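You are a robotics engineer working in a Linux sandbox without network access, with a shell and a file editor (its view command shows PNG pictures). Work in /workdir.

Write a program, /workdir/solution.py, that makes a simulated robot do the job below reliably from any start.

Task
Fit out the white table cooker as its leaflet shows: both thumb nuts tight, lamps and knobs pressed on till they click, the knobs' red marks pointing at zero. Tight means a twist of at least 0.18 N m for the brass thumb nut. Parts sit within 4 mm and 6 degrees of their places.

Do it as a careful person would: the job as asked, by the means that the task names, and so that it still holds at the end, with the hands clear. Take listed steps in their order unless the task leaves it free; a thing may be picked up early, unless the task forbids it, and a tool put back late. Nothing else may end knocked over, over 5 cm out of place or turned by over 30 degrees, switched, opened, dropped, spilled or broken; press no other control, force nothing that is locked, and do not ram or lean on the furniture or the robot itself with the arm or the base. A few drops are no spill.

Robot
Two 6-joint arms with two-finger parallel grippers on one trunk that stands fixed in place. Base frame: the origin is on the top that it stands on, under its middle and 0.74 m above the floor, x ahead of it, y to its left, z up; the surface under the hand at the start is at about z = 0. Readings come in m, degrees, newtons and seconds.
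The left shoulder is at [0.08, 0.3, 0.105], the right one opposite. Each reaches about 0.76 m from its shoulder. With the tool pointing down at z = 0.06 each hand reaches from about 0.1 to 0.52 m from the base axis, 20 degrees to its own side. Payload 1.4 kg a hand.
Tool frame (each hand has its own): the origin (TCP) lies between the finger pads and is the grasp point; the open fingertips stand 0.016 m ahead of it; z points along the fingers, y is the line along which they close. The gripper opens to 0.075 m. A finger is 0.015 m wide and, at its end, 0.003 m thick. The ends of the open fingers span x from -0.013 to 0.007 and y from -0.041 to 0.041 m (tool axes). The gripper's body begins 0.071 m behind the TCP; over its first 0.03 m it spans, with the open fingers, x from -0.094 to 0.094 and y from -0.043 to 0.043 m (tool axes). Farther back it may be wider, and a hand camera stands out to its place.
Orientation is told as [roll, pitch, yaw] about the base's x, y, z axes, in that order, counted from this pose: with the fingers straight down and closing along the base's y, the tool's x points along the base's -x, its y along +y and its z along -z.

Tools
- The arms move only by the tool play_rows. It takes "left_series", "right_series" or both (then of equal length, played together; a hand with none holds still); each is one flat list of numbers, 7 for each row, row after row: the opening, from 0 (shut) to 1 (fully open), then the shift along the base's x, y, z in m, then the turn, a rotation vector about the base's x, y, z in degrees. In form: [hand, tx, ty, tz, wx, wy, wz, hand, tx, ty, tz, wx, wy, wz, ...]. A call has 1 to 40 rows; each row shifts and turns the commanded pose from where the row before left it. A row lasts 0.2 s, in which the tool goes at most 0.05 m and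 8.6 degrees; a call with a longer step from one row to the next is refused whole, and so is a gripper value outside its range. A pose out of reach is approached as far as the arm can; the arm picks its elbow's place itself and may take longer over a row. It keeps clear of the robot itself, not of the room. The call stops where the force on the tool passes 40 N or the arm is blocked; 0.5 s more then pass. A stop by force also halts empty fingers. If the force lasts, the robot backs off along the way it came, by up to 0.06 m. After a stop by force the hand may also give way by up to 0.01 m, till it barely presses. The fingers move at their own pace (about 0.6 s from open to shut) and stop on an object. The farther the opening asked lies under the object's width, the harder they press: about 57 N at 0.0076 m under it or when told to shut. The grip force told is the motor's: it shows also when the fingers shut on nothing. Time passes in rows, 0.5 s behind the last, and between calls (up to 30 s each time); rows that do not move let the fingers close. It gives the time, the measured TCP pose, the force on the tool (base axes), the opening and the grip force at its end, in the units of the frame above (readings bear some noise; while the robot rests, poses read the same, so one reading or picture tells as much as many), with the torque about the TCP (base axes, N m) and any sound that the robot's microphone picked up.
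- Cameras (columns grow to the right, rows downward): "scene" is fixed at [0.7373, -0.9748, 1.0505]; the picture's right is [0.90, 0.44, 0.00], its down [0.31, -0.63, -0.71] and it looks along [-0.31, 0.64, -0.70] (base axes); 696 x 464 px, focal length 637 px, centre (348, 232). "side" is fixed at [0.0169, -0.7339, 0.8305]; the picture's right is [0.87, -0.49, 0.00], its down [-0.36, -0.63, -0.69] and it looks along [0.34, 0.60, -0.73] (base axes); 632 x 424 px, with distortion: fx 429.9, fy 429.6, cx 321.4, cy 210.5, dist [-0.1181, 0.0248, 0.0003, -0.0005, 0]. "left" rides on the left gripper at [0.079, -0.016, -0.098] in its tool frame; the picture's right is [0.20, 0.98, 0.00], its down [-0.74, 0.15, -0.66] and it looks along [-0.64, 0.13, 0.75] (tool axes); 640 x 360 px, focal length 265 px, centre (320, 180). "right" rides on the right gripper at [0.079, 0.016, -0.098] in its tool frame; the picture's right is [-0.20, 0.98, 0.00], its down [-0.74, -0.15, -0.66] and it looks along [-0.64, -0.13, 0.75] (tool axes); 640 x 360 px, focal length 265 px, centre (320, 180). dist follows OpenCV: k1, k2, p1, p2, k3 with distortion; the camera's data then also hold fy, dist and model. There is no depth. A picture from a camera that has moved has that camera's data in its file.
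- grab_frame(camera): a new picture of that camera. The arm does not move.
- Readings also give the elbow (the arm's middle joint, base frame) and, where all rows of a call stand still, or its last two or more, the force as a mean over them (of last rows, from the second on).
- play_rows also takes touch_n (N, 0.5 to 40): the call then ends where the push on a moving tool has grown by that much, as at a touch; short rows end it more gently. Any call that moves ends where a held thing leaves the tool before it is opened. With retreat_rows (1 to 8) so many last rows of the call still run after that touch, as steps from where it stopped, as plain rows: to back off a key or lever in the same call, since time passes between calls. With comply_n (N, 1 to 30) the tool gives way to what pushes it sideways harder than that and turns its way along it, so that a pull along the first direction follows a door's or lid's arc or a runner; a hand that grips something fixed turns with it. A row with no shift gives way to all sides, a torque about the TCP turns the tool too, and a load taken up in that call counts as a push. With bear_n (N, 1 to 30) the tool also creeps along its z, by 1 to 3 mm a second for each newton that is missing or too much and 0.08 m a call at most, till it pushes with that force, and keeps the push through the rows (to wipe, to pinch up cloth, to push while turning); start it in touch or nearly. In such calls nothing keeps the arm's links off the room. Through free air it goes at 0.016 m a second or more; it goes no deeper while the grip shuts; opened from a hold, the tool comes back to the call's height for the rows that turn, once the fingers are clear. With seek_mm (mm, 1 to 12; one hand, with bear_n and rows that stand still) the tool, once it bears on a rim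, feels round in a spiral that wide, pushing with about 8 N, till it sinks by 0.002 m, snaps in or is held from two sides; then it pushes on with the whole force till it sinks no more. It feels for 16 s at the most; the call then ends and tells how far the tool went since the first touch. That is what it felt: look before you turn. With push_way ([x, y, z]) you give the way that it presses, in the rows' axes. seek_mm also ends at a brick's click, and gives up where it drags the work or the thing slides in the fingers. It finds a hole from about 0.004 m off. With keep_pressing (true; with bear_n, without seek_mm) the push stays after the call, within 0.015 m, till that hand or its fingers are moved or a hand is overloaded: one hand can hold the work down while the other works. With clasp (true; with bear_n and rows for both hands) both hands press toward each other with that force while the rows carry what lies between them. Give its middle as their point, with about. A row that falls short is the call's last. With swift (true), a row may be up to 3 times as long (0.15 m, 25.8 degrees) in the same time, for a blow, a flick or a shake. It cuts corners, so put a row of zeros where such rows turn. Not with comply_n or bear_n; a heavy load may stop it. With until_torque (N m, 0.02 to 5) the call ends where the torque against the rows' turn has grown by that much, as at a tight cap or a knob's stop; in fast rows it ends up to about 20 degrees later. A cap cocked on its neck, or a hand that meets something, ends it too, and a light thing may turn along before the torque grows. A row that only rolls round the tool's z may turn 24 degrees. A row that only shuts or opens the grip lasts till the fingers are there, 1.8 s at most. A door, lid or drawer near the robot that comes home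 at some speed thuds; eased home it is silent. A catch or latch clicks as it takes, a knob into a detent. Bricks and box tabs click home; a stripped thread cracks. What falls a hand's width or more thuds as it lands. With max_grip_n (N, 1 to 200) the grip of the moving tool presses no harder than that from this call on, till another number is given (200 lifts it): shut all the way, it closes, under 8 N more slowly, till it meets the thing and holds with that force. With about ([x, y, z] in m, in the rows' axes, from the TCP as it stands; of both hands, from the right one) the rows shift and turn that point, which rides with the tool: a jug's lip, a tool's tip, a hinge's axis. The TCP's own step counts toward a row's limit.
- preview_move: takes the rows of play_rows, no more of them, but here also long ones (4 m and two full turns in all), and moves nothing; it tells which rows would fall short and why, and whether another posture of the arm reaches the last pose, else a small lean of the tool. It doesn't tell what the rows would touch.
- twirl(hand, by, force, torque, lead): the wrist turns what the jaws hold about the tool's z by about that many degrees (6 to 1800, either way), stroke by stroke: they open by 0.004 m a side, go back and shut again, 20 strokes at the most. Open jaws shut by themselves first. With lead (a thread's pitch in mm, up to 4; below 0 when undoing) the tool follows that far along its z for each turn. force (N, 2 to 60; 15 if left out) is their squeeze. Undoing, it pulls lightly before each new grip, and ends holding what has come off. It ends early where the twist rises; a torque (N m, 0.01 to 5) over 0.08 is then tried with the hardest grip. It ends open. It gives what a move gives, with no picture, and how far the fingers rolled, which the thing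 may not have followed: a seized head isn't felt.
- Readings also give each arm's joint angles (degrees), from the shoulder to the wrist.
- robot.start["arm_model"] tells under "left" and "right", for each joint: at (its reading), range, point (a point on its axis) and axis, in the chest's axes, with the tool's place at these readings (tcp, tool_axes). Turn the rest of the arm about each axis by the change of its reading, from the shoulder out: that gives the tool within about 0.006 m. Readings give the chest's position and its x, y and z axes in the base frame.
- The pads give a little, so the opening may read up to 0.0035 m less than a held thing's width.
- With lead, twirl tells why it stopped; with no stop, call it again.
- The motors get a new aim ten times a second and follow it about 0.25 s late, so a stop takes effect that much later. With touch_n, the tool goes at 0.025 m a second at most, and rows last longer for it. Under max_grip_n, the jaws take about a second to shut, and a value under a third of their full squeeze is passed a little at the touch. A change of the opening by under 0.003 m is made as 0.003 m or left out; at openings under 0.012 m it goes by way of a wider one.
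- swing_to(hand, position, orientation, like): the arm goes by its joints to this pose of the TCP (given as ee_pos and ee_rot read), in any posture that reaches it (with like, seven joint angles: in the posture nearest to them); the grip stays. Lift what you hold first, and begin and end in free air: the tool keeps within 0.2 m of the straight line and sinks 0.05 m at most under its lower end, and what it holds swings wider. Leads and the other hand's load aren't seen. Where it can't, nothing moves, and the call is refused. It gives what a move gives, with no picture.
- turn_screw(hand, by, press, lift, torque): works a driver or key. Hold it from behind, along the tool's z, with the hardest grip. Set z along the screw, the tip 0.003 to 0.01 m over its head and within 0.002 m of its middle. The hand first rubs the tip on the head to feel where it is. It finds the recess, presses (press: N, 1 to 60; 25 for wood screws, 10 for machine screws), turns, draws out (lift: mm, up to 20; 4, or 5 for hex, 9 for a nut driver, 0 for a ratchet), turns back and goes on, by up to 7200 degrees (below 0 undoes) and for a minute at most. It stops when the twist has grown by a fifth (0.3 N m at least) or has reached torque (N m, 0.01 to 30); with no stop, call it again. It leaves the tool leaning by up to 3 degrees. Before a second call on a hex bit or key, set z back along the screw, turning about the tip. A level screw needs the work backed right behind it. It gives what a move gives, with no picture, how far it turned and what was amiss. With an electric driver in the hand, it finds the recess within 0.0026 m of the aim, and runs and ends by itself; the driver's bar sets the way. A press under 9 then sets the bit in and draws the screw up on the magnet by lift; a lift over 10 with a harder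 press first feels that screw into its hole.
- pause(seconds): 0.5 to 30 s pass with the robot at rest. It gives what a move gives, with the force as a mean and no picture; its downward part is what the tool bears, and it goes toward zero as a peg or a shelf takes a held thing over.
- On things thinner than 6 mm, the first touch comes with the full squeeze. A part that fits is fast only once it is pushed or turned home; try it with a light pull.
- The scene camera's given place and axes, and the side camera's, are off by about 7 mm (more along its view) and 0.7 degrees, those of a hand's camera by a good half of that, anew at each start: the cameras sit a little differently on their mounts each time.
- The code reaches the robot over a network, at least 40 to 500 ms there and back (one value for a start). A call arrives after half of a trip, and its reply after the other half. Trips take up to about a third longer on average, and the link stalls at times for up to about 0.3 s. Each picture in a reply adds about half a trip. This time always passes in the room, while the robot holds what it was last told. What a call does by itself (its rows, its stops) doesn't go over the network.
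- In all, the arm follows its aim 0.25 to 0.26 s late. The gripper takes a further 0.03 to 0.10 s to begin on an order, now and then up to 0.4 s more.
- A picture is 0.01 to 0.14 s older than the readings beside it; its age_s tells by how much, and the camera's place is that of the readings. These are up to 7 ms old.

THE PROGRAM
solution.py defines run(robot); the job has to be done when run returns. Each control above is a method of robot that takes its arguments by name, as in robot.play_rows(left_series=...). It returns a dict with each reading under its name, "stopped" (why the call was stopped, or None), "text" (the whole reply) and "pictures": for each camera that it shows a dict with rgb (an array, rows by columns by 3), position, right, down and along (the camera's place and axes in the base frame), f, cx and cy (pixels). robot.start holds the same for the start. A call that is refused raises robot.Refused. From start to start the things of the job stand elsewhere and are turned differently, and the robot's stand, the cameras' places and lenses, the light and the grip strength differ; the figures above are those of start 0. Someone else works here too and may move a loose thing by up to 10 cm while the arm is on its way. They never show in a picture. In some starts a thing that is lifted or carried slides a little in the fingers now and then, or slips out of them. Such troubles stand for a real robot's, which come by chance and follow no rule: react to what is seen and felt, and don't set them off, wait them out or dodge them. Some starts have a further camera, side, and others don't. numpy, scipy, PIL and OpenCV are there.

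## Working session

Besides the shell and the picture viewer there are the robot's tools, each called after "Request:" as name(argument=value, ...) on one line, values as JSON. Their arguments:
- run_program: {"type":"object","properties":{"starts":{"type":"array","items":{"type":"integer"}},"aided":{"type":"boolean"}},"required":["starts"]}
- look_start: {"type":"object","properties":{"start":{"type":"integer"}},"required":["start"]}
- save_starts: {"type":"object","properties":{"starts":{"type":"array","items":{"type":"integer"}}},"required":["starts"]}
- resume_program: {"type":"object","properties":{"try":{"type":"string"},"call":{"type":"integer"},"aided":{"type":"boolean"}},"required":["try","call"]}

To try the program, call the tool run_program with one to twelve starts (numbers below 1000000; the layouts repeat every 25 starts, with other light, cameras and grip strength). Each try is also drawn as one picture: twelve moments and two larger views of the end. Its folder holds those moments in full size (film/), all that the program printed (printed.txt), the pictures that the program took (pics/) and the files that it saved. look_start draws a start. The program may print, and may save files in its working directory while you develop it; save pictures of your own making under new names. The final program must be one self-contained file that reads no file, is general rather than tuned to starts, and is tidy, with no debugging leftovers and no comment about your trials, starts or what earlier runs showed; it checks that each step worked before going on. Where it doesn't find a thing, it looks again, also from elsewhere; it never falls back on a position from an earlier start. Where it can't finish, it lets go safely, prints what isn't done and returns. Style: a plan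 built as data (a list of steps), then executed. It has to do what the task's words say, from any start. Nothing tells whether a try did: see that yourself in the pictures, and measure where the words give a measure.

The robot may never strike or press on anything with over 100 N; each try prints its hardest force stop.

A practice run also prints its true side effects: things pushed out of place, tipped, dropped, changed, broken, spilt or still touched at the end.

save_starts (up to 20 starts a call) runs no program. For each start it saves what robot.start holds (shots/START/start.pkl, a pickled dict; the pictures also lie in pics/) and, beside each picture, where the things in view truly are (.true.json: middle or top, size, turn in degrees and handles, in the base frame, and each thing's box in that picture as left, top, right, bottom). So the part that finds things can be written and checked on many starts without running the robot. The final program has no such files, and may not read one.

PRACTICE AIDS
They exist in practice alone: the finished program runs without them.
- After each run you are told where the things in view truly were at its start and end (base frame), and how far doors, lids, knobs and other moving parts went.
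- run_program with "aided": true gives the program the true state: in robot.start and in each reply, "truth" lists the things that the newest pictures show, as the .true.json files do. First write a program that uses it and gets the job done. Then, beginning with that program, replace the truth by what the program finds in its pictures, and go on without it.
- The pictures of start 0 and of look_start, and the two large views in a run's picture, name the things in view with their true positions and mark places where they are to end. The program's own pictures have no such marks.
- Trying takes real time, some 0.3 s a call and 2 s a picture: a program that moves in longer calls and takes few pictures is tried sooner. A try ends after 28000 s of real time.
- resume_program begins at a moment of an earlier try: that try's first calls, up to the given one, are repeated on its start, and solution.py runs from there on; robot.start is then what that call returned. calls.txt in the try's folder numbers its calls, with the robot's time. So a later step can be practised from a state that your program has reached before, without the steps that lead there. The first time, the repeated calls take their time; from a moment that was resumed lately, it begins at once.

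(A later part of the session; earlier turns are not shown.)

```bash
cd /workdir; cat src/j_job.py; cat src/g_hand.py
```

```text
# ------------------------------------------------------------------------------------------------
# Keeping track of the things
# ------------------------------------------------------------------------------------------------

class Bench:
    """The hands, what they know of the things on the bench, and their ways of looking."""

    def __init__(self, robot):
        self.hands = [Hand(robot, name) for name in HANDS[::-1]]
        self.things, self.pan = [], None

    def others(self, thing):
        return [other for other in self.things if other is not thing]

    def loose(self):
        return [thing for thing in self.things if thing.kind in PARTS and not thing.slot]

    def missing(self):
        kinds = list(PARTS)
        for thing in self.things + [hand.held for hand in self.hands if hand.held]:
            if thing.kind in kinds:
                kinds.remove(thing.kind)
        return kinds

    def make_way(self, hand):
        """Parks the other hand, and gives the terrain."""
        terrain = Terrain(self.things)
        for other in self.hands:
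            if other is not hand:
                other.park(terrain)
        return terrain

    def survey(self):
        """Finds the pan, calibrates both arms on it, and finds the bench, the boards and the parts."""
        self.things, self.pan = [], None
        unknown = Terrain([Thing(BENCH, shift(0.65, z=0.06)), Thing(STAND, np.eye(4))])
        for hand in self.hands:
            hand.park(unknown)
        views = {hand: self.calibrate(hand, unknown) for hand in self.hands}
        everything = sum(views.values(), [])
        pan = self.pan.pose
        self.things += [Thing(BENCH, find_front_edge(everything, pan)), Thing(STAND, self.hands[0].arm.base)]
        for hand, kind in zip(self.hands, (RACK, BOARD)):
            pose = find_board(kind, views[hand][-7:], self.things, apply(pan, [-0.03, 0.335 * hand.side, 0]))
            if pose is not None:
                self.things.append(Thing(kind, pose))
        self.things += search(PARTS, everything, self.things, pan[:2, 3] - (0.03, 0), (0.23, 0.56))
        self.things += [Thing(REST, shift(*thing.pose[:2, 3]) @ turn(EZ, yaw_of(thing.pose)))
                        for thing in self.things if thing.kind is PANEL]
        if TRACE: self.views = everything; trace("missing", [k.name for k in self.missing()])

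    def calibrate(self, hand, terrain):
        calibration, views = Calibration(hand.arm), []
        for x, y in ((0.33, 0.03), (0.33, 0.12), (0.25, 0.0), (0.42, 0.05), (0.33, -0.08)):
            centre = np.array([x, y * hand.side, 0])
            area = grid(centre, (0.14, 0.16), 0.04, 0.07).reshape(-1, 3)
            hand.travel(hand.viewpoints(area, 1, terrain, nearest=0.17, margin=0.05)[0], terrain, margin=0.04)
            views.append(hand.view())
            seen = calibration.find_pan(views[-1], centre)
            if seen is not None:
                break
        else:
            raise Trouble("the cooker's pan is not to be found")
        if self.pan is None:
            self.pan = Thing(PAN, shift(*seen[:2, 3]) @ turn(EZ, yaw_of(seen)))
            self.things.append(self.pan)
        pan = self.pan.pose
        calibration.add(views[-1], pan, seen)
        bare = Terrain([Thing(BENCH, shift(0.65)), Thing(STAND, np.eye(4)), self.pan])
        bare.cruise = terrain.cruise
        areas = ((-0.04, 0.05), (0.2, 0.14), 7, 1.2), ((0, 0.36), (0.19, 0.15), 7, 0.0)
        for (x, y), half, count, variety in areas:
            area = grid(pan[:2, 3] + (x, y * hand.side), half, 0.03, 0.02).reshape(-1, 3)
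            for k, tool in enumerate(hand.viewpoints(area, count, bare, views, 0.15, 0.03, variety)):
                hand.opening = (0.25, 0.6, 1.0)[k % 3] if y < 0.2 else 0.0
                hand.travel(tool, terrain, margin=0.025)
                views.append(hand.view())
                calibration.add(views[-1], pan)
        calibration.finish(views, pan)
        hand.park(terrain)
        return views

    def look(self, points, count, nearest=0.11, margin=12 * MM, taken=()):
        """Pictures of some points from several sides, taken by the nearer hand."""
        hand = self.hands[int(points[:, 1].mean() > self.pan.pose[1, 3])]
        terrain, views = self.make_way(hand), []
        for tool in hand.viewpoints(points, count, terrain, taken, nearest, margin):
            hand.travel(tool, terrain, margin=margin, last=0.25)
            views.append(hand.view())
        return views

    def inspect(self, thing):
        """Looks closely at how a loose thing lies; forgets it if it is not there."""
        kind, others = thing.kind, self.others(thing)
        points = apply(thing.pose, kind.feet[::12])
        points[:, 2] = points[:, 2].max() + MM
        scenes = {view: Scene(view, others) for view in self.look(points, 3, max(0.11, kind.shape.reach))}
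        found = identify([kind], thing.middle, scenes, others, Terrain(others), np.random.default_rng(0), thing.pose)
        if TRACE: trace("inspect", kind.name, found and (round(found.support, 2), mmdeg(gap(found.pose, thing.pose)), found.pose[2, :3]), [show(v, [found or thing]) for v in scenes])
        if not found:
            self.lost(thing)
        thing.pose, thing.sure = found.pose, True

    def lost(self, thing):
        """Forgets a thing and looks for it round where it was."""
        self.things = self.others(thing)
        self.rescan(thing.middle[:2], (0.13, 0.13))
        raise Trouble(f"the {thing.kind.name} was not where it had been")

    def rescan(self, centre, half, count=6):
        """Looks over an area anew: checks the loose things known there and searches it for the missing ones."""
        terrain = Terrain(self.things)
        points = grid(centre, half, 0.025).reshape(-1, 3)
        points[:, 2] = terrain.near[terrain.cell(points)] + 8 * MM
        points = points[(points[:, 2] > 0) & (points[:, 2] < 0.08) & (points[:, 0] > 0.1)]
        if not len(points):
            return
        views = self.look(points, count, 0.14, 25 * MM)
        scenes = [Scene(view, [thing for thing in self.things if thing not in self.loose()]) for view in views]
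        for thing in self.loose():
            gain, area = evidence(thing.kind, thing.pose[None], scenes)
            if area[0] > thing.kind.shape.reach ** 2 and gain[0] < 0.3 * area[0]:
                self.things.remove(thing)
        self.things += search(self.missing(), views, self.things, centre, half)
        if TRACE: trace("rescan", centre, "missing", [k.name for k in self.missing()], [show(v, self.loose(), False) for v in views])

    def find(self, kind):
        """The loose things of a kind, after searching the whole bench if none is known."""
        for x, y in itertools.product((0.07, -0.13), (-0.36, 0.36, -0.12, 0.12)):
            if any(thing.kind is kind for thing in self.loose()):
                break
            self.rescan(self.pan.pose[:2, 3] + (x, y), (0.13, 0.17))
        things = [thing for thing in self.loose() if thing.kind is kind]
        if not things:
            raise Trouble(f"no {kind.name} is to be found")
        return things

    def sight_pan(self, view, held=()):
        """The move from where the cooker is believed to stand to where this view shows it."""
        pan = self.pan.pose
        firmness = firm_in(view.frame, pan, 1.2 * MM, 0.3 * DEG)
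        around = among(self.others(self.pan) + list(held))
        fit = Fit(PAN.shape, pan, [view], firmness, (5, 3, 2, 2), around)
        if fit.support < 0.45 and fit.count > 60:
            firmness = firm_at(PAN, pan, [15 * MM, 15 * MM, MM], [0.3 * DEG, 0.3 * DEG, 3 * DEG])
            starts = [shift(*spot) @ pan for spot in grid((0, 0), (8 * MM, 8 * MM), 7.9 * MM).reshape(-1, 3)]
            wider = max((Fit(PAN.shape, start, [view], firmness, (12, 8, 5, 3, 2), around, pan) for start in starts),
                        key=lambda fit: fit.support)
            if TRACE: trace("PAN WIDER sup %.2f -> %.2f" % (fit.support, wider.support), mmdeg(gap(wider.pose, pan)), show(view, [Thing(PAN, wider.pose)]))
            fit = wider if wider.support > max(fit.support + 0.15, 0.5) else fit
        if TRACE: trace("pan sup %.2f n %.0f" % (fit.support, fit.count), mmdeg(gap(fit.pose @ inv(pan) @ view.tool, view.tool)))
        return fit.pose @ inv(pan)


# ------------------------------------------------------------------------------------------------
# Moving a hand
# ------------------------------------------------------------------------------------------------

class Trouble(Exception):
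    """Something did not go as planned; what is known has been updated, and the step may be tried again."""


FAULTS = Trouble, ValueError, IndexError


def gripper_points():
    """Points of the fingertips and of the rest of the hand; the last column tells with which finger they move."""
    tips, rest = [], []
    for z in (16, 13, 10, 7, 3, -1, -5, -10, -15, -20, -27, -34, -42, -50, -58, -66):
        front, thick, thin = (np.interp(-z, -FINGER[:, 0], FINGER[:, k]) for k in (1, 3, 4))
        back = np.interp(-z, -FINGER[[0, -1], 0], FINGER[[0, -1], 2])
        for x in np.linspace(back, front, int((front - back) / (3.8 if z > -22 else 9)) + 2):
            for s, y in itertools.product((1, -1), (0, np.interp(x, (back, front), (thin, thick)) + 0.3)):
                (tips if z > -22 else rest).append((x, s * y, z, s))
    rest += [(x, y, -69, 0) for x in np.linspace(-94, 24, 12) for y in np.linspace(-44, 44, 9)]
    rest += [(79 + x, y, -98 + z, 0) for x in (-15, 0, 15) for y in (-31, -16, 0, 16, 31) for z in (-14, 14)]
    rest += [(-44 + 50 * math.cos(a), 50 * math.sin(a), z, 0) for a in np.arange(12) * 30 * DEG for z in (-100, -170)]
    return np.array(tips) * [MM, MM, MM, 1], np.array(rest) * [MM, MM, MM, 1]


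TIP_POINTS, BODY_POINTS = gripper_points()


def headroom(points, tools, widths, terrain, layer):
    """For each tool frame, the least height of these points of the hand above a layer of the terrain."""
    X = points[:, :3] @ np.swapaxes(tools[:, :3, :3], 1, 2) + tools[:, None, :3, 3]
    X += points[:, 3:] * (tools[:, :3, 1] * np.reshape(widths, (-1, 1)) / 2)[:, None]
    return (X[..., 2] - layer[terrain.cell(X)]).min(1)


class Hand:
    """Drives one arm in its joints, making up for their friction and their steady errors."""

    FRICTION = np.array([0.24, 0.62, 0.45, 0.36, 0.40, 0.38]) * DEG
    SPRINGS = np.array([80.0, 80, 80, 10, 10, 10])
    FULL_WIDTH = 75 * MM
    FARTHEST = 0.45

    def __init__(self, robot, name):
        self.robot, self.name, self.side = robot, name, 1 if name == "left" else -1
        mount = inv(self.read_pose(robot.start)) @ camera_frame(robot.start["pictures"][name])
        self.arm, self.snaps = Arm([0.06, 0.3 * self.side, 0.105], mount), 0
        self.note(robot.start)
        self.sent, self.bias, self.way = self.q.copy(), np.zeros(6), np.zeros(6)
        self.opening, self.adrift = 1.0, True
        self.held = self.in_hand = self.as_gripped = self.held_width = None
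        self.parked = False
        if TRACE: self.log = []

    def read_pose(self, reply):
        R = Rotation.from_euler("xyz", reply[self.name + "_ee_rot"], degrees=True).as_matrix()
        return frame(R @ DOWN, reply[self.name + "_ee_pos"])

    def note(self, reply):
        self.reply = reply
        self.q = self.arm.solve(self.read_pose(reply))
        self.width = reply[self.name + "_grip_width"]
        self.torque = reply[self.name + "_moment"][2]
        self.snaps += str(reply.get("heard")).count("snap") - str(reply.get("heard")).count("pop")
        if TRACE and reply.get("heard"): trace("HEARD", reply["heard"])

    @property
    def tool(self):
        return self.arm.tool(self.q, self.way)

    @property
    def has_slid(self):
        """Whether the fingers have come to hold their part elsewhere than at first."""
        return abs(self.width - self.held_width) > 3 * MM

    def view(self):
        picture = self.robot.grab_frame(camera=self.name)["pictures"][self.name]
        return View(self.arm, picture, self.way, self.width)

    def lose_track(self):
        """After a stop, the commanded pose is only known to be near the measured one."""
        self.sent, self.adrift = self.q + self.bias, True

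    def regain_track(self):
        """In free air: commands the present pose outright, so that the commanded pose is known again."""
        T = self.arm.chain(self.q + self.bias)[0]
        angles = Rotation.from_matrix(T[:3, :3] @ DOWN).as_euler("xyz", degrees=True)
        try:
            self.sent = self.q + self.bias
            self.note(self.robot.swing_to(hand=self.name, position=T[:3, 3].tolist(), orientation=angles.tolist(),
                                          like=list(self.reply[self.name + "_joint angles"])))
        except self.robot.Refused:
            pass
        self.adrift = False

    def play(self, aims, **options):
        """Plays a row for each aim of the motors, and more where a step is too long."""
        aims = np.clip(aims, JOINT_LOW - 1.5 * DEG, JOINT_HIGH + 1.5 * DEG)
        frames = self.arm.chain(np.array([self.sent, *aims]))[0]
        rows = []
        for step in map(gap, frames[1:], frames):
            parts = int(max(norm(step[:3]) / 0.048, norm(step[3:]) / (8.3 * DEG))) + 1
            rows += [[self.opening, *step[:3] / parts, *step[3:] / DEG / parts]] * parts
        if not np.isfinite(rows).all():
            raise Trouble("a pose is out of reach")
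        self.parked = False
        for first in range(0, len(rows), 40):
            try:
                self.note(self.robot.play_rows(**{self.name + "_series": np.ravel(rows[first:first + 40]).tolist()},
                                               **options))
                stopped = self.reply["stopped"]
            except self.robot.Refused as refusal:
                stopped = str(refusal)
            if stopped:
                self.lose_track()
                raise Trouble(f"the {self.name} arm was stopped: {stopped}")
        self.sent = aims[-1]

    def load(self, q, force, point=None):
        """How far the aims must lead the joints for the tool to exert a force at one of its points."""
        return force @ self.arm.jacobian(q, point)[:3] / self.SPRINGS

    def weight(self, q):
        if not self.held or not self.held.kind.mass:
            return 0
        return self.load(q, 9.81 * self.held.kind.mass * EZ, apply(self.in_hand, self.held.kind.shape.middle))

    @property
    def idle(self):
        """The aims under which the joints stay where they are and the tool presses on nothing."""
        return self.q + self.bias + self.weight(self.q)

    def follow(self, path, pace=1.0, last=0.1, heed=1.2 * DEG, bear=0.0, **options):
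        """Runs along postures, easing in and out and bearing down by some newtons.

        It learns from where it ends, unless a joint misses by more than heed, which is put down to a touch.
        """
        if not len(path):
            return
        path = np.array([self.q, *np.clip(path, JOINT_LOW, JOINT_HIGH)])
        frames = self.arm.chain(path)[0]
        steps = np.array(list(map(gap, frames[1:], frames))) if np.isfinite(path).all() else None
        if steps is None:
            raise Trouble("a pose is out of reach")
        sizes = np.maximum(np.linalg.norm(steps[:, :3], axis=1) / 0.036, np.linalg.norm(steps[:, 3:], axis=1) / 0.11)
        length = np.r_[0, np.cumsum(sizes + 1e-6)]
        marks, step = [length[-1]], last
        while marks[-1] > 0:
            marks.append(marks[-1] - step)
            step = min(pace, step + 0.25, 0.25 + 0.5 * marks[-1])
        aims, trailing = [], self.q
        for mark in marks[-2::-1]:
            q = np.array([np.interp(mark, length, column) for column in path.T])
            trailing = trailing.clip(q - 0.1 * DEG, q + 0.1 * DEG)
            sense = (q - trailing) / (0.1 * DEG)
            self.way = np.where(np.abs(sense) > 0.9, np.sign(sense), self.way)
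            aims.append(q + sense * self.FRICTION + self.bias + self.weight(q) + self.load(q, -bear * EZ))
        self.play(aims, **options)
        miss = path[-1] - self.q
        if TRACE: self.log.append((path[-1].copy(), miss.copy(), self.bias.copy(), sense.copy(), heed, last, path[-1] - path[0]))
        if np.abs(miss).max() > 10 * DEG:
            self.lose_track()
            raise Trouble(f"the {self.name} arm has not got where it was sent")
        if np.abs(miss).max() < heed:
            self.bias = self.bias + miss - 0.65 * miss.clip(-0.35 * DEG, 0.35 * DEG)
        if np.abs(self.bias).max() > 2.5 * DEG:
            if TRACE: trace("BIAS RESET", self.bias / DEG)
            self.bias = np.zeros(6)
            self.lose_track()

    def line(self, start, end, count=8):
        """Postures along a straight line of the tool, without its start."""
        if not np.isfinite([start, end]).all():
            raise Trouble("a pose is out of reach")
        step = gap(end, start)
        return self.arm.posture(np.array([moved(start, step * (k + 1) / count) for k in range(count)]), self.way)

    def rise(self, start, height):
        """Postures straight up from a tool frame, as far as the joints allow."""
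        path = self.line(start, shift(z=height) @ start)
        return path[:np.argmin(np.r_[self.arm.room(path) > 0.5 * DEG, False])]

    def keeps_off(self, tools):
        """Which tool frames leave the other arm enough room."""
        ends = np.stack([tools[:, :3, 3], tools[:, :3, 3] - tools[:, :3, :3] @ WRIST_TO_TCP])
        away = np.linalg.norm((ends - self.arm.shoulder * [1, -1, 1])[..., :2], axis=-1)
        return (away > 0.2).all(0) & (self.side * tools[:, 1, 3] > -0.27)

    def clearance(self, tools, terrain, width=None):
        """Least height of the hand, and of what it holds, above the terrain with its margins."""
        width = width or max(self.width, self.opening * self.FULL_WIDTH)
        room = headroom(np.vstack([TIP_POINTS[::3], BODY_POINTS]), tools, width, terrain, terrain.cruise)
        if not self.held:
            return room
        X = apply(self.in_hand, np.vstack([self.held.kind.skin[0], self.held.kind.shape.points[::8]]))
        return np.minimum(room, headroom(np.c_[X, X[:, 0] * 0], tools, width, terrain, terrain.wide))

    def arch(self, start, end, terrain, margin):
        """Postures from one to another, with the shoulder leaning back as far as it takes to pass over things."""
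        share = np.r_[0, np.linspace(0, 1, 12 + int(np.abs(end - start).max() / (4 * DEG))), 1]
        path = start + (end - start) * share[:, None]
        if self.held:
            tools = self.arm.tool(path)
            chord = tools[0, 0, 3] + (tools[-1, 0, 3] - tools[0, 0, 3]) * share
            tools[:, 0, 3] = np.minimum(tools[:, 0, 3], np.maximum(chord, self.FARTHEST))
            drawn_in = self.arm.posture(tools)
            path = np.where((self.arm.room(drawn_in) > 0)[:, None], drawn_in, path)
        for _ in range(12):
            tools = self.arm.tool(path)
            short = (margin - self.clearance(tools, terrain))[1:-1].clip(0, 0.03)
            if short.max() < 2 * MM:
                return path
            lever = np.linalg.norm(tools[1:-1, :2, 3] - self.arm.shoulder[:2], axis=1)
            back = ndimage.maximum_filter1d(short / np.maximum(lever, 0.2), 5)
            path[1:-1, 1] -= np.maximum(back, ndimage.uniform_filter1d(back, 7))
        return None

    def travel(self, goal, terrain, drop=0.0, margin=12 * MM, **options):
        """Goes up clear of things, over them, and straight down by drop to a tool frame."""
        here = self.tool
        low = margin - self.clearance(here[None], terrain)[0]
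        if self.adrift:
            if low > 0:
                self.follow(self.rise(here, low + 5 * MM))
            self.regain_track()
            here, low = self.tool, 0
        up = self.rise(here, low + 3 * MM) if low > 0 else np.zeros((0, 6))
        end = self.arm.posture(goal, self.way)
        drop = max(drop, margin + 3 * MM - self.clearance(goal[None], terrain)[0])
        down = np.vstack([self.rise(goal, drop)[::-1], end]) if drop > 0 else end[None]
        start = up[-1] if len(up) else self.q
        over = self.arch(start, down[0], terrain, margin)
        if over is None:
            halves = [self.arch(a, b, terrain, margin) for a, b in ((start, self.ready()), (self.ready(), down[0]))]
            if any(half is None for half in halves):
                raise Trouble("there is no free way for the arm")
            over = np.vstack(halves)
        self.follow(np.vstack([up, over, down]), heed=math.inf, **options)

    def move(self, goal, **options):
        self.follow(self.line(self.tool, goal), **options)

    def lift(self, height):
        """Goes straight up, out of touch with things."""
        self.follow(self.rise(self.tool, height), last=0.25, heed=0)

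    def park(self, terrain):
        if not self.parked:
            self.travel(self.arm.tool(self.ready(20)), terrain, last=0.3)
            self.parked = True

    def ready(self, heading=0.0):
        return np.array([heading * self.side, 8, 0, -10, 0, 0]) * DEG

    def set_opening(self, width, **options):
        self.opening = float(np.clip(width / self.FULL_WIDTH, 0, 1))
        self.play([self.sent], **options)

    def push(self, force, rocking=0.0):
        """Builds up a downward force on the fingertips, and then lets a sideways one go twice round."""
        aim = self.idle + self.load(self.q, -force * EZ, FINGERTIP * EZ)
        ways = [rot(EZ * angle * DEG) @ EX for angle in range(0, 720, 30)] if rocking else []
        self.play([self.sent + (aim - self.sent) * share for share in (1 / 3, 2 / 3, 1)]
                  + [aim + self.load(self.q, rocking * way, FINGERTIP * EZ) for way in ways] + [aim])

    def twist(self, start, angle):
        """Turns the tool to an angle from a frame, about the upright between its fingertips."""
        about = shift(*apply(start, (FINGERTIP - 4 * MM) * EZ))
        self.move(about @ turn(EZ, angle) @ inv(about) @ start, heed=0)

    def lean_for(self, drop, point):
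        """The turn of the shoulder alone that lowers a point of the tool by so much."""
        return np.eye(6)[1] * drop / -self.arm.slopes(self.q, self.way, point)[2, 1]

    def poise(self, tool, point, height):
        """Comes down from above to where the shoulder alone would lower the tool by height to a frame."""
        poised = self.arm.tool(self.arm.posture(tool, self.way) - self.lean_for(height, point), self.way)
        top = shift(z=15 * MM) @ poised
        up = self.rise(self.tool, top[2, 3] - self.tool[2, 3]) if top[2, 3] > self.tool[2, 3] + 8 * MM else []
        self.follow([*up, *self.line(top, poised)])

    def ease_off(self, point, height):
        """Raises a point of the tool to a height by the shoulder alone, so that the other joints stay as they are."""
        aim = self.idle - np.eye(6)[1] * self.FRICTION
        for _ in range(4):
            short = height - apply(self.tool, point)[2]
            if short < 3 * MM:
                break
            aim = aim - self.lean_for(short, point)
            self.play([aim, aim])
            self.way[1] = -1

    def dab(self, tool, point, past, yaw_matters):
        """From just above a tool frame: shakes the wrist into line, then lowers the tool past it by the shoulder.

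        The dying shake leaves the wrist's joints at their aims, where friction would stop them short.
        """
        miss = np.r_[apply(tool, point) - apply(self.tool, point), gap(tool, self.tool)[3:]]
        weights = 1 / np.array([0.1 * MM, 0.1 * MM, 0.1 * MM, 2 * DEG, 2 * DEG, (0.2 if yaw_matters else 2) * DEG])
        wrist, shoulder = np.array([0, 0, 0, 1, 1, 1]), np.eye(6)[1]
        slopes = self.arm.slopes(self.q, self.way, point) * (wrist + shoulder)
        turns = np.linalg.lstsq(slopes * weights[:, None], miss * weights, rcond=None)[0]
        lined_up, lean = self.idle + turns * wrist, turns * shoulder + self.lean_for(past, point)
        self.play([lined_up + wrist * angle * DEG for angle in (1.3, -1.0, 0.75, -0.55, 0.35, -0.15)]
                  + [lined_up + shoulder * self.FRICTION + lean * share for share in (0.45, 0.75, 1)])
        self.way = self.way * (1 - wrist - shoulder) + shoulder

    def sink(self, point, depth):
        """Aims a point of the tool lower, by the shoulder alone."""
        self.play([self.sent + self.lean_for(depth, point)])

    def viewpoints(self, points, count, terrain, taken=(), nearest=0.13, margin=25 * MM, variety=0.0):
        """Tool frames from which these points are best told apart in depth, given the views already taken."""
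        rng = np.random.default_rng(len(taken) + count)
        n, mount = 2500, self.arm.mount
        tools = np.tile(np.eye(4), (n, 1, 1))
        tools[:, :3, :3] = (Rotation.from_rotvec(rng.normal(0, 0.3, (n, 3)) * [1, 1, 0]).as_matrix()
                            @ about_axis(2, rng.uniform(-math.pi, math.pi, n)) @ DOWN)
        sight = unit(np.c_[rng.uniform(-0.4, 0.4, n), rng.uniform(-0.35, -0.1, n), np.ones(n)])
        seen = apply(mount, sight * rng.uniform(nearest, nearest + 0.1, (n, 1)))
        tools[:, :3, 3] = points[rng.integers(len(points), size=n)] - np.einsum("nij,nj->ni", tools[:, :3, :3], seen)
        tools = tools[(self.arm.room(self.arm.posture(tools)) > 3 * DEG) & self.keeps_off(tools)][:500]
        tools = tools[self.clearance(tools, terrain, self.FULL_WIDTH) > margin][:250]
        cameras = np.array([view.frame for view in taken] + list(tools @ mount)).reshape(-1, 4, 4)
        sight = points - cameras[:, None, :3, 3]
        local = sight @ cameras[:, :3, :3]
        u, v = (local[..., k] / np.maximum(local[..., 2], 1e-3) for k in (0, 1))
        shown = (np.abs(u) < 1.05) & (v > -0.55) & (v < np.where(np.abs(u) < 0.75, 0.08, 0.5))
        rays = unit(sight)
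        for back in (8, 16, 28, 45):
            X = points - rays * back * MM
            shown &= X[..., 2] > terrain.height(X)
        weight = shown * np.abs(rays[..., 2]) / np.maximum(np.sum(sight ** 2, -1), nearest ** 2) ** 1.5 * 0.2 ** 3
        gain = weight[..., None, None] * (np.eye(3) - rays[..., :, None] * rays[..., None, :])
        known, gain = gain[:len(taken)].sum(0) + 0.08 * np.eye(3), gain[len(taken):]
        postures, chosen = self.arm.posture(tools), []
        for _ in range(min(count, len(tools))):
            before = np.array([self.q] + [view.q for view in taken] + list(postures[chosen]))
            novelty = np.linalg.norm((postures[:, None] - before) * [0.5, 0.5, 0.5, 1, 2, 0.4], axis=2).min(1)
            chosen.append(np.argmax(np.log(np.linalg.det(known + gain)).mean(1) + variety * novelty))
            known = known + gain[chosen[-1]]
        chosen.sort(key=lambda k: postures[k, 5] * np.sign(-self.q[5]))
        return list(tools[chosen])
```

```bash
cd /workdir; cat src/k_job.py
```

```text
# ------------------------------------------------------------------------------------------------
# Taking things up and putting them down
# ------------------------------------------------------------------------------------------------

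class Handler(Bench):

    def holder(self):
        return next((hand for hand in self.hands if hand.held), None)

    def recover(self):
        """After a trouble: frees fingers that grip a fitted part, and feels whether a carried one is still there."""
        for hand in self.hands:
            if hand.held:
                hand.set_opening(0, max_grip_n=hand.held.kind.squeeze)
                if hand.width < 3 * MM:
                    thing, hand.held = hand.held, None
                    print(f"the {thing.kind.name} has slipped out of the {hand.name} hand")
                    self.rescan(hand.tool[:2, 3], (0.13, 0.13))
            elif hand.opening == 0 and hand.width > 4 * MM:
                self.let_go(hand, hand.width)

    def fetch(self, slot, goal, stopovers):
        """Takes up a part for a slot, first of all one that lies in the pan. Gives the hand that holds it."""
        def effort(thing):
            in_pan = np.all(np.abs(apply(inv(self.pan.pose), thing.middle)[:2]) < (0.14, 0.2))
            in_the_way = norm(thing.middle[:2] - goal[:2, 3]) < 2.5 * thing.kind.shape.reach
            return (norm(thing.middle - goal[:3, 3]) + (abs(thing.pose[2, 2]) < 0.99) + len(thing.failed_grasps)
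                    - 1.5 * in_pan - 3 * (in_pan and in_the_way))

        thing = min(self.find(slot.kind), key=effort)
        if not thing.sure and abs(thing.pose[2, 2]) < 0.999:
            self.inspect(thing)
        planner = Planner(self.hands, slot, goal, Terrain(self.others(thing)))
        score, hand, grasp, width, play = planner.pick(thing.pose, thing.failed_grasps, stopovers)
        if score < -2 or len(thing.failed_grasps) > 3:
            thing.failed_grasps = [np.eye(4)]
            if thing.sure and not thing.kind.mass:
                self.nudge(thing)
            self.inspect(thing)
            raise Trouble(f"there is no room to take the {thing.kind.name}")
        terrain = self.make_way(hand)
        hand.opening = min((width + 2 * play) / hand.FULL_WIDTH, 1.0)
        hand.travel(backed(thing.pose @ grasp, HOVER), terrain, 15 * MM)
        self.refresh(hand, thing)
        self.grip(hand, thing, grasp, width)
        return hand

    def touch(self, tips, terrain):
        """Brings shut fingertips over the first of some points, all of which they can reach. Gives hand and frame."""
        tools = np.array([fingers_down(tip, (0, -15, 15, -30)).reshape(-1, 4, 4) for tip in tips])
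        quality = np.array([rate(hand, tools, 0, terrain, 0).min(0) - 0.4 * hand.arm.posture(tools[0])[:, 1]
                            for hand in self.hands])
        side, k = np.unravel_index(np.nanargmax(quality), quality.shape)
        if quality[side, k] < -2:
            raise Trouble("the fingertips cannot get there")
        hand = self.hands[side]
        hand.opening = 0.0
        hand.travel(shift(z=20 * MM) @ tools[0, k], self.make_way(hand), 10 * MM)
        return hand, tools[0, k]

    def nudge(self, thing):
        """Drags a thing a little way into the open, with the shut fingertips on top of it."""
        terrain, feet = Terrain(self.others(thing)), apply(thing.pose, thing.kind.feet)
        home = np.array([0.35, 0.3 * np.sign(thing.middle[1]), 0])

        def crowding(step):
            in_the_way = max((terrain.height(feet + share * step) - feet[:, 2]).max() for share in (0.3, 0.6, 1))
            around = terrain.height(grid(thing.middle + step, (0.035, 0.035), 2 * MM)) - feet[:, 2].min()
            astray = norm(thing.middle + step - home)
            return 10 * max(in_the_way, 0) + np.abs(around).clip(0, 0.025).mean() + 0.03 * astray

        step = min((rot(EZ * angle * DEG) @ EX * 22 * MM for angle in range(0, 360, 15)), key=crowding)
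        top = np.r_[thing.middle[:2], Terrain([thing]).wide[terrain.cell(thing.middle)]]
        hand, tool = self.touch([top, top + step], terrain)
        hand.move(tool, heed=0)
        hand.push(3)
        hand.follow(hand.line(hand.tool, shift(*step) @ hand.tool), 0.15, heed=0, bear=3)
        hand.lift(HOVER)
        if TRACE: trace("nudged", thing.kind.name, step / MM)
        thing.pose = shift(*0.7 * step) @ thing.pose

    def refresh(self, hand, thing):
        """Takes a picture of a loose thing under the hand, and corrects its place by it."""
        others = self.others(thing)
        scene = Scene(hand.view(), others)
        firmness = firm_at(thing.kind, thing.pose, [3 * MM, 3 * MM, 0.3 * MM], [0.3 * DEG, 0.3 * DEG, 6 * DEG])
        fit = track(thing.kind, thing.pose, firmness, scene, others)
        if not fit or marks_belie(thing.kind, fit.pose, scene):
            self.inspect(thing)
            raise Trouble(f"the {thing.kind.name} lay otherwise than it had seemed")
        thing.pose = fit.pose

    def grip(self, hand, thing, grasp, width):
        """Comes down round a thing, shuts the fingers and lifts it."""
        tool = thing.pose @ grasp
        thing.failed_grasps.append(tool)
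        thing.sure = False
        for attempt in range(3):
            near = backed(tool, 22 * MM)
            hand.follow([*hand.line(hand.tool, near, 2), *hand.line(near, tool)])
            if TRACE: trace("grip off", mmdeg(gap(inv(tool) @ hand.tool, np.eye(4))))
            if np.all(np.abs((inv(tool) @ hand.tool)[:3, 3]) < (np.array([2, 2.5, 2]) + 0.5 * attempt) * MM):
                break
            hand.move(backed(hand.tool, HOVER), heed=0)
        else:
            raise Trouble(f"the fingers do not get down round the {thing.kind.name}")
        hand.set_opening(0, max_grip_n=thing.kind.squeeze)
        if TRACE: trace("width %.1f of %.1f force %.0f" % (hand.width / MM, width / MM, hand.reply[hand.name + "_grip_force"]), mmdeg(gap(inv(tool) @ hand.tool, np.eye(4))))
        if not -5 * MM < hand.width - width < 3 * MM:
            self.let_go(hand, max(width, hand.width))
            self.inspect(thing)
            raise Trouble(f"the fingers did not shut on the {thing.kind.name} as they should")
        off = gap(inv(tool) @ hand.tool, np.eye(4)) * [1, 0, 1, 0, 1, thing.kind.is_round]
        hand.held, hand.held_width = thing, hand.width
        hand.in_hand = hand.as_gripped = inv(grasp @ moved(np.eye(4), off))
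        self.things.remove(thing)
        thing.failed_grasps.pop()
        hand.lift(HOVER)
        self.see_held(hand, hand.view())

    def see_held(self, hand, view):
        """Learns from a picture how the hand holds its part. Tells whether it was to be seen."""
        kind, scene = hand.held.kind, Scene(view, self.things)
        pose = view.tool @ hand.as_gripped
        for looseness in (1, 3, 6):
            firmness = firm_in(view.tool, pose, np.array([1.5 * looseness, 0.4, looseness]) * MM,
                               np.array([1.5, 4 * looseness, 5 if kind.is_round else 1.5]) * DEG)
            fit = track(kind, pose, firmness, scene, self.things, expected=looseness == 1)
            if fit and (looseness == 1 or fit.merit > 0.5 and fit.count > 20):
                hand.in_hand = inv(view.tool) @ fit.pose
                if TRACE: trace("in hand", looseness, mmdeg(gap(hand.in_hand, hand.as_gripped)))
                if looseness > 1:
                    hand.as_gripped = hand.in_hand
                return True
        return False

    def let_go(self, hand, width):
        """Opens the fingers just enough and draws them away."""
        if hand.held:
            hand.held.pose = hand.tool @ hand.in_hand
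            self.things.append(hand.held)
        hand.held = None
        hand.set_opening(width + 7 * MM)
        away = backed(hand.tool, HOVER)
        try:
            hand.move(away, last=0.25, heed=0)
        except Trouble:
            hand.move(away, last=0.25, heed=0)

    def put_down(self, hand, planner):
        """Puts the part down where it can be taken in a better way, or else back where it was.

        One that has slid in the fingers may hang lower than is known, and is set down by feel.
        """
        thing, grasp = hand.held, inv(hand.in_hand)
        *_, rest, release = planner.stopover(hand, grasp[None], np.array([hand.width]), np.ones(1))
        if TRACE: trace("stopover", _[:2], rest is not None and rest[:3, 3])
        if rest is None:
            rest = release = thing.pose
        spare, by_feel = (thing.kind.height, {"touch_n": 8}) if hand.has_slid else (0, {})
        hand.travel(shift(z=15 * MM + spare) @ release @ grasp, self.make_way(hand), 15 * MM, 12 * MM + spare)
        with contextlib.suppress(Trouble):
            hand.move(shift(z=-2.5 * MM) @ release @ grasp, pace=0.15, heed=0, **by_feel)
        self.let_go(hand, max(hand.width, hand.held_width))
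        thing.pose, thing.sure = rest, True
        self.refresh(hand, thing)


# ------------------------------------------------------------------------------------------------
# The job
# ------------------------------------------------------------------------------------------------

class Job(Handler):
    TRIES, DABS = 12, 32
    CLUTCH_GRIP, SEATED_TORQUE, TIGHT_TORQUE = 13, 0.12, 0.48
    THREAD_PITCH, WIDE = 0.8 * MM, 14 * MM
    PUSHES = (8, 0), (14, 0), (19, 0), (23, 0), (15, 3), (20, 5), (27, 0), (25, 6)

    def __init__(self, robot):
        super().__init__(robot)
        self.done, self.snaps_before = set(), 0

    @property
    def snaps(self):
        return sum(hand.snaps for hand in self.hands)

    def execute(self, plan):
        """Works on the first step that is not done, until all are or one has failed too often."""
        tries = collections.Counter()
        while self.open_steps(plan) and tries[self.open_steps(plan)[0]] < self.TRIES:
            step = action, *slots = self.open_steps(plan)[0]
            tries[step] += 1
            if TRACE: self.checkpoint(step, tries[step])
            try:
                self.recover()
                getattr(self, action)(*slots)
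                self.done.add(step)
            except FAULTS as trouble:
                print(f"{describe(step)}: {trouble}")
                if TRACE: trace("TROUBLE", trouble, "" if isinstance(trouble, Trouble) else traceback.format_exc())

    def open_steps(self, plan):
        return [step for step in plan if step not in self.done]

    def leave(self):
        """Puts down what is still held and takes both hands clear."""
        for _ in range(3):
            try:
                self.recover()
                hand = self.holder()
                if hand:
                    slot = next(slot for _, slot, *_ in PLAN if slot.kind is hand.held.kind)
                    self.put_down(hand, self.planner(slot))
                for hand in self.hands:
                    hand.park(Terrain(self.things))
                return
            except FAULTS as trouble:
                print(trouble)

    def part_in(self, slot):
        return next((thing for thing in self.things if slot and thing.slot is slot), None)

    def undo(self, slot, reason):
        """Counts a part as loose again, and its steps as not done."""
        thing = self.part_in(slot)
        thing.slot, thing.sure = None, False
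        self.done = {step for step in self.done if slot not in step}
        self.inspect(thing)
        raise Trouble(f"the {slot.name} {reason}")

    def goal(self, slot):
        """A part's place, shifted along with the part that it goes on."""
        goal, host = self.pan.pose @ slot.place, self.part_in(slot.host)
        if host:
            goal[:2, 3] = (host.pose @ inv(slot.host.place) @ slot.place)[:2, 3]
        return goal

    def planner(self, slot):
        return Planner(self.hands, slot, self.goal(slot), Terrain(self.things))

    def fit(self, slot):
        """Brings a part to its place, by way of the bench if it has to be held otherwise."""
        for stopovers in range(5):
            hand = self.holder() or self.fetch(slot, self.goal(slot), stopovers)
            planner = self.planner(slot)
            quality = planner.rate_goals(hand, inv(hand.in_hand)[None], hand.width)[:, 0]
            if TRACE: trace("goal quality", quality.max().round(2))
            if quality.max() > planner.enough - 0.4 * stopovers and not hand.has_slid:
                break
            self.put_down(hand, planner)
        else:
            raise Trouble("the part cannot be held as its place needs")
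        thing, (early, same) = hand.held, planner.endings[quality.argmax()]
        thing.pose, hand.in_hand, hand.as_gripped = (T @ inv(same) for T in (thing.pose, hand.in_hand, hand.as_gripped))
        above = shift(z=slot.engage + 20 * MM) @ self.goal(slot)
        hand.travel(above @ inv(hand.in_hand), self.make_way(hand), 15 * MM)
        self.snaps_before = self.snaps
        if not self.feel_in(hand, slot, early):
            thing.failed_grasps.append(thing.pose @ inv(hand.in_hand))
            self.put_down(hand, planner)
            self.inspect(thing)
            self.rescan(above[:2, 3], (0.08, 0.08), 3)
            raise Trouble("the part does not go into its place")
        self.let_go(hand, hand.width)
        thing.slot = slot
        self.confirm(slot, [hand.view()])

    def aim(self, hand, slot):
        """Takes a picture of the held part over its place, and gives the frame that the part is to reach."""
        view = hand.view()
        seen = self.sight_pan(view, [Thing(hand.held.kind, view.tool @ hand.in_hand)])
        self.see_held(hand, view)
        return seen @ self.goal(slot)

    def feel_in(self, hand, slot, early):
        """Dabs the held part at its place, here and there, until it goes in. Tells whether it did."""
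        kind, goal = hand.held.kind, self.aim(hand, slot)
        landings, drift, blocked, depth = [], np.zeros(3), 0, slot.engage - early
        for count in range(self.DABS):
            tip, mouth = hand.in_hand[:3, 3], shift(z=slot.engage) @ goal
            offset = next_offset([apply(tool, tip) - mouth[:3, 3] for tool in landings], slot.play)
            tool = shift(*offset - drift) @ mouth @ inv(hand.in_hand)
            away = apply(hand.tool, tip) - apply(tool, tip)
            if count == 0 or norm(away[:2]) > 4 * MM or away[2] < -3 * MM or norm(gap(hand.tool, tool)[3:5]) > 2 * DEG:
                hand.poise(tool, tip, 8 * MM)
                away[2] = 0
            hand.ease_off(tip, mouth[2, 3] + max(8 * MM, away[2] + 5 * MM))
            if TRACE: hover = apply(hand.tool, tip) - mouth[:3, 3]
            hand.dab(tool, tip, min(8 * MM, depth + 3 * MM), not kind.is_round or not kind.spins)
            rim = np.median([mouth[2, 3], *(apply(landing, tip)[2] for landing in landings)])
            if mouth[2, 3] - 3 * MM < apply(hand.tool, tip)[2] < rim - MM:
                hand.sink(tip, 4 * MM)
            landings.append(hand.tool)
            landed = apply(hand.tool, tip) - mouth[:3, 3]
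            if TRACE: trace("dab", count, "hover", (hover / MM).round(1), "aim", offset[:2] / MM, "landed", (landed / MM).round(1), (gap(hand.tool, tool)[3:] / DEG).round(1), hand.reply[hand.name + "_contact_force"])
            passed, blocked = landed[2] < -3 * MM, blocked + (landed[2] > 5.5 * MM)
            if passed:
                hand.move(shift(*landed[:2], early - 2.5 * MM) @ goal @ inv(hand.in_hand), heed=0)
            elif blocked > 4:
                break
            else:
                drift[:2] += (landed - offset)[:2].clip(-1.5 * MM, 1.5 * MM) * max(0.3, 1 / (count + 1.5))
            if passed or count % (2 if kind.mass else 6) == 0:
                goal = self.aim(hand, slot)
                high = (apply(hand.tool @ hand.in_hand, kind.feet) - apply(goal, kind.feet))[:, 2].max()
                if TRACE: trace("seen", mmdeg(gap(hand.tool @ hand.in_hand, goal)), "high %.1f early %.0f" % (high / MM, early / MM), "IN" * bool(high < early + depth / 2))
                if high < early + depth / 2:
                    return True
        return False

    def offset_in(self, slot, view, sunk):
        """How far from its place a view shows a fitted part; None if it does not show it there."""
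        thing, seen = self.part_in(slot), self.sight_pan(view)
        others, goal = self.others(thing), seen @ shift(z=-sunk) @ self.goal(slot)
        spread = np.array([0.8, 0.8, 2] if slot.travel else [3, 3, 0.2]) * MM
        twist = (12 if thing.kind is KNOB else 4) * DEG
        scene = Scene(view, others)
        fit = track(thing.kind, goal, firm_at(thing.kind, goal, spread, [0.3 * DEG, 0.3 * DEG, twist]), scene, others)
        if TRACE: trace("CHECK", slot.name, fit and mmdeg(gap(fit.pose, goal)))
        if not fit or thing.kind.mass and fit.support < 0.5 or marks_belie(thing.kind, fit.pose, scene):
            return None
        angle = mark_angle(view, fit.pose) if thing.kind is KNOB else 0.0
        if angle is None:
            return None
        fit.pose = fit.pose @ turn(EZ, angle)
        off = gap(fit.pose, goal)
        askew = abs(off[5]) > 5 * DEG and not (thing.kind.spins or slot.host)
        if norm(off[:2]) > 3 * MM or abs(off[2]) > 4 * MM or askew:
            return None
        thing.pose = inv(seen) @ fit.pose
        return off

    def confirm(self, slot, views, sunk=0.0):
        """Makes sure that a part sits in its slot, from these views or else from closer ones. Gives its offset."""
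        points = apply(self.goal(slot), slot.kind.feet[::12] * [1, 1, 0] + slot.kind.height * EZ)
        for closer in (False, True):
            views = self.look(points, 3, max(0.11, slot.kind.shape.reach)) if closer else views
            offsets = [off for off in (self.offset_in(slot, view, sunk) for view in views) if off is not None]
            if len(offsets) > len(views) / 2 * bool(slot.kind.mass):
                return np.median(offsets, 0)
        self.undo(slot, "does not sit in its place")

    def review(self, *slots):
        """Looks the fitted parts over once more."""
        for on_the_left in (False, True):
            own = [slot for slot in slots if (slot.place[1, 3] > 0) == on_the_left]
            views = self.look(np.array([apply(self.goal(slot), slot.kind.height * EZ) for slot in own]), 3, 0.14)
            for slot in own:
                self.confirm(slot, best_views(views, self.goal(slot)[:3, 3], 3, slot.kind.shape.reach), slot.travel)

    def press(self, slot):
        """Presses a part home with the shut fingertips, harder and harder and rocking it, until it snaps in."""
        thing = self.part_in(slot)
        for _ in range(2):
            top = apply(thing.pose, slot.kind.height * EZ)
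            hand, tool = self.touch([top, top - 4 * MM * EZ], Terrain(self.others(thing)))
            tool = self.sight_pan(hand.view()) @ tool
            hand.move(shift(z=-2 * MM) @ tool, heed=0)
            for force, rocking in self.PUSHES:
                hand.push(force, rocking)
                if TRACE: trace("push", force, rocking, mmdeg(gap(hand.tool, tool)), hand.reply[hand.name + "_contact_force"])
                if self.snaps > self.snaps_before:
                    break
            hand.push(1)
            hand.lift(HOVER)
            snapped = self.snaps > self.snaps_before
            self.confirm(slot, [hand.view()], slot.travel * snapped)
            if snapped:
                return
        self.undo(slot, "does not snap in")

    def straddle(self, slot, tip, share):
        """Lowers open fingers round a fitted round part, at some share of the longest stroke that turns it clockwise.

        Gives the hand and the postures of that stroke.
        """
        terrain, width = Terrain(self.others(self.part_in(slot))), slot.kind.widths[0]
        strokes = [(hand, tools[longest_run(rate(hand, tools, width, terrain, self.WIDE / 2, 10 * MM) > 0)])
                   for hand in self.hands for tools in fingers_down(tip, (0, -8, -16))]
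        hand, tools = max(strokes, key=lambda stroke: len(stroke[1]) - 15 * tilt_of(stroke[1][:1]).sum())
        first = int(share * len(tools))
        hand.opening = (width + self.WIDE) / hand.FULL_WIDTH
        hand.travel(hand.arm.tool(hand.rise(tools[first], 25 * MM)[-1], hand.way), self.make_way(hand), 10 * MM)
        tools = self.sight_pan(hand.view()) @ tools
        hand.move(tools[first])
        if TRACE: trace("straddle", hand.name, len(tools) * 5, "tilt %.0f" % (tilt_of(tools[0]) / DEG), mmdeg(gap(hand.tool, tools[first])))
        return hand, hand.arm.posture(tools, hand.way)

    def clasp(self, hand, slot, force):
        hand.set_opening(0, max_grip_n=force)
        if abs(hand.width - slot.kind.widths[0]) > 4 * MM:
            self.let_go(hand, slot.kind.widths[0])
            self.undo(slot, "is not between the fingers")

    def point(self, slot):
        """Turns a knob until its red mark points at zero."""
        for _ in range(5):
            off = self.confirm(slot, [], slot.travel * (("press", slot) in self.done))[5]
            if TRACE: trace("MARK OFF %.1f" % (off / DEG))
            if abs(off) < 2 * DEG:
                return
            axis = self.part_in(slot).pose[:3, 3]
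            hand, _ = self.straddle(slot, axis + 6 * MM * EZ, 0.5)
            self.clasp(hand, slot, 15)
            if TRACE: before = hand.tool
            hand.twist(hand.tool, -off)
            if TRACE: trace("turned", mmdeg(gap(hand.tool, before)), hand.torque)
            self.let_go(hand, hand.width + 4 * MM)
        self.undo(slot, "does not point at zero")

    def run_down(self, slot):
        """Spins a nut down its stud with a grip light enough to slip, until it resists.

        The wrist's own friction can end a stroke too, so only a stop early in a stroke or in the last turn counts.
        """
        hand, stroke = self.straddle(slot, apply(self.goal(slot), (6 * MM - slot.travel) * EZ), 0)
        width, turns_left = slot.kind.widths[0], slot.travel / self.THREAD_PITCH
        while turns_left > -1:
            self.clasp(hand, slot, self.CLUTCH_GRIP)
            with contextlib.suppress(Trouble):
                hand.follow(stroke, 1.25, heed=0, bear=2, until_torque=self.SEATED_TORQUE)
            angle, stop = abs(hand.q[5] - stroke[0, 5]), hand.reply["stopped"]
            turns_left -= angle / (360 * DEG)
            if TRACE: trace("stroke", round(angle / DEG), "left %.2f" % turns_left, stop and "STOP " + stop[:70], hand.reply[hand.name + "_moment"], hand.reply[hand.name + "_contact_force"], hand.width)
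            if angle < 60 * DEG or stop and (turns_left < 0.7 or "torque" not in stop):
                break
            hand.set_opening(width + self.WIDE)
            hand.follow(stroke[np.abs(stroke[:, 5] - hand.q[5]).argmin()::-1], 1.25)
        self.let_go(hand, width + 7 * MM)

    def tighten(self, slot):
        """Twists a seated nut with a hard grip, a little at a time, until it resists enough."""
        hand, _ = self.straddle(slot, apply(self.goal(slot), (6 * MM - slot.travel) * EZ), 0.2)
        self.clasp(hand, slot, 200)
        start, angle = hand.tool, 0.0
        while angle < 64 * DEG and (angle < 8 * DEG or hand.torque < self.TIGHT_TORQUE):
            angle += 4 * DEG
            hand.twist(start, -angle)
            if TRACE: trace("twist", mmdeg(gap(hand.tool, start)), hand.reply[hand.name + "_moment"], hand.width)
        tight = hand.torque >= self.TIGHT_TORQUE
        hand.play([hand.idle])
        self.let_go(hand, slot.kind.widths[0] + 7 * MM)
        if not tight:
            self.done.discard(("run_down", slot))
            raise Trouble("the nut still turns")
        if self.confirm(slot, [], slot.travel)[2] > 2 * MM:
            raise Trouble("the nut is not down on the panel")


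def describe(step):
    action, *slots = step
    return f"{action.replace('_', ' ')} {slots[0].name if len(slots) == 1 else 'the fitted parts'}"


def run(robot):
    job = Job(robot)
    for _ in range(3):
        try:
            job.survey()
            break
        except FAULTS as trouble:
            print(trouble)
    else:
        print("not done: the bench could not be surveyed, so nothing is fitted")
        return
    job.execute(PLAN)
    job.leave()
    for step in job.open_steps(PLAN):
        print("not done:", describe(step))
```

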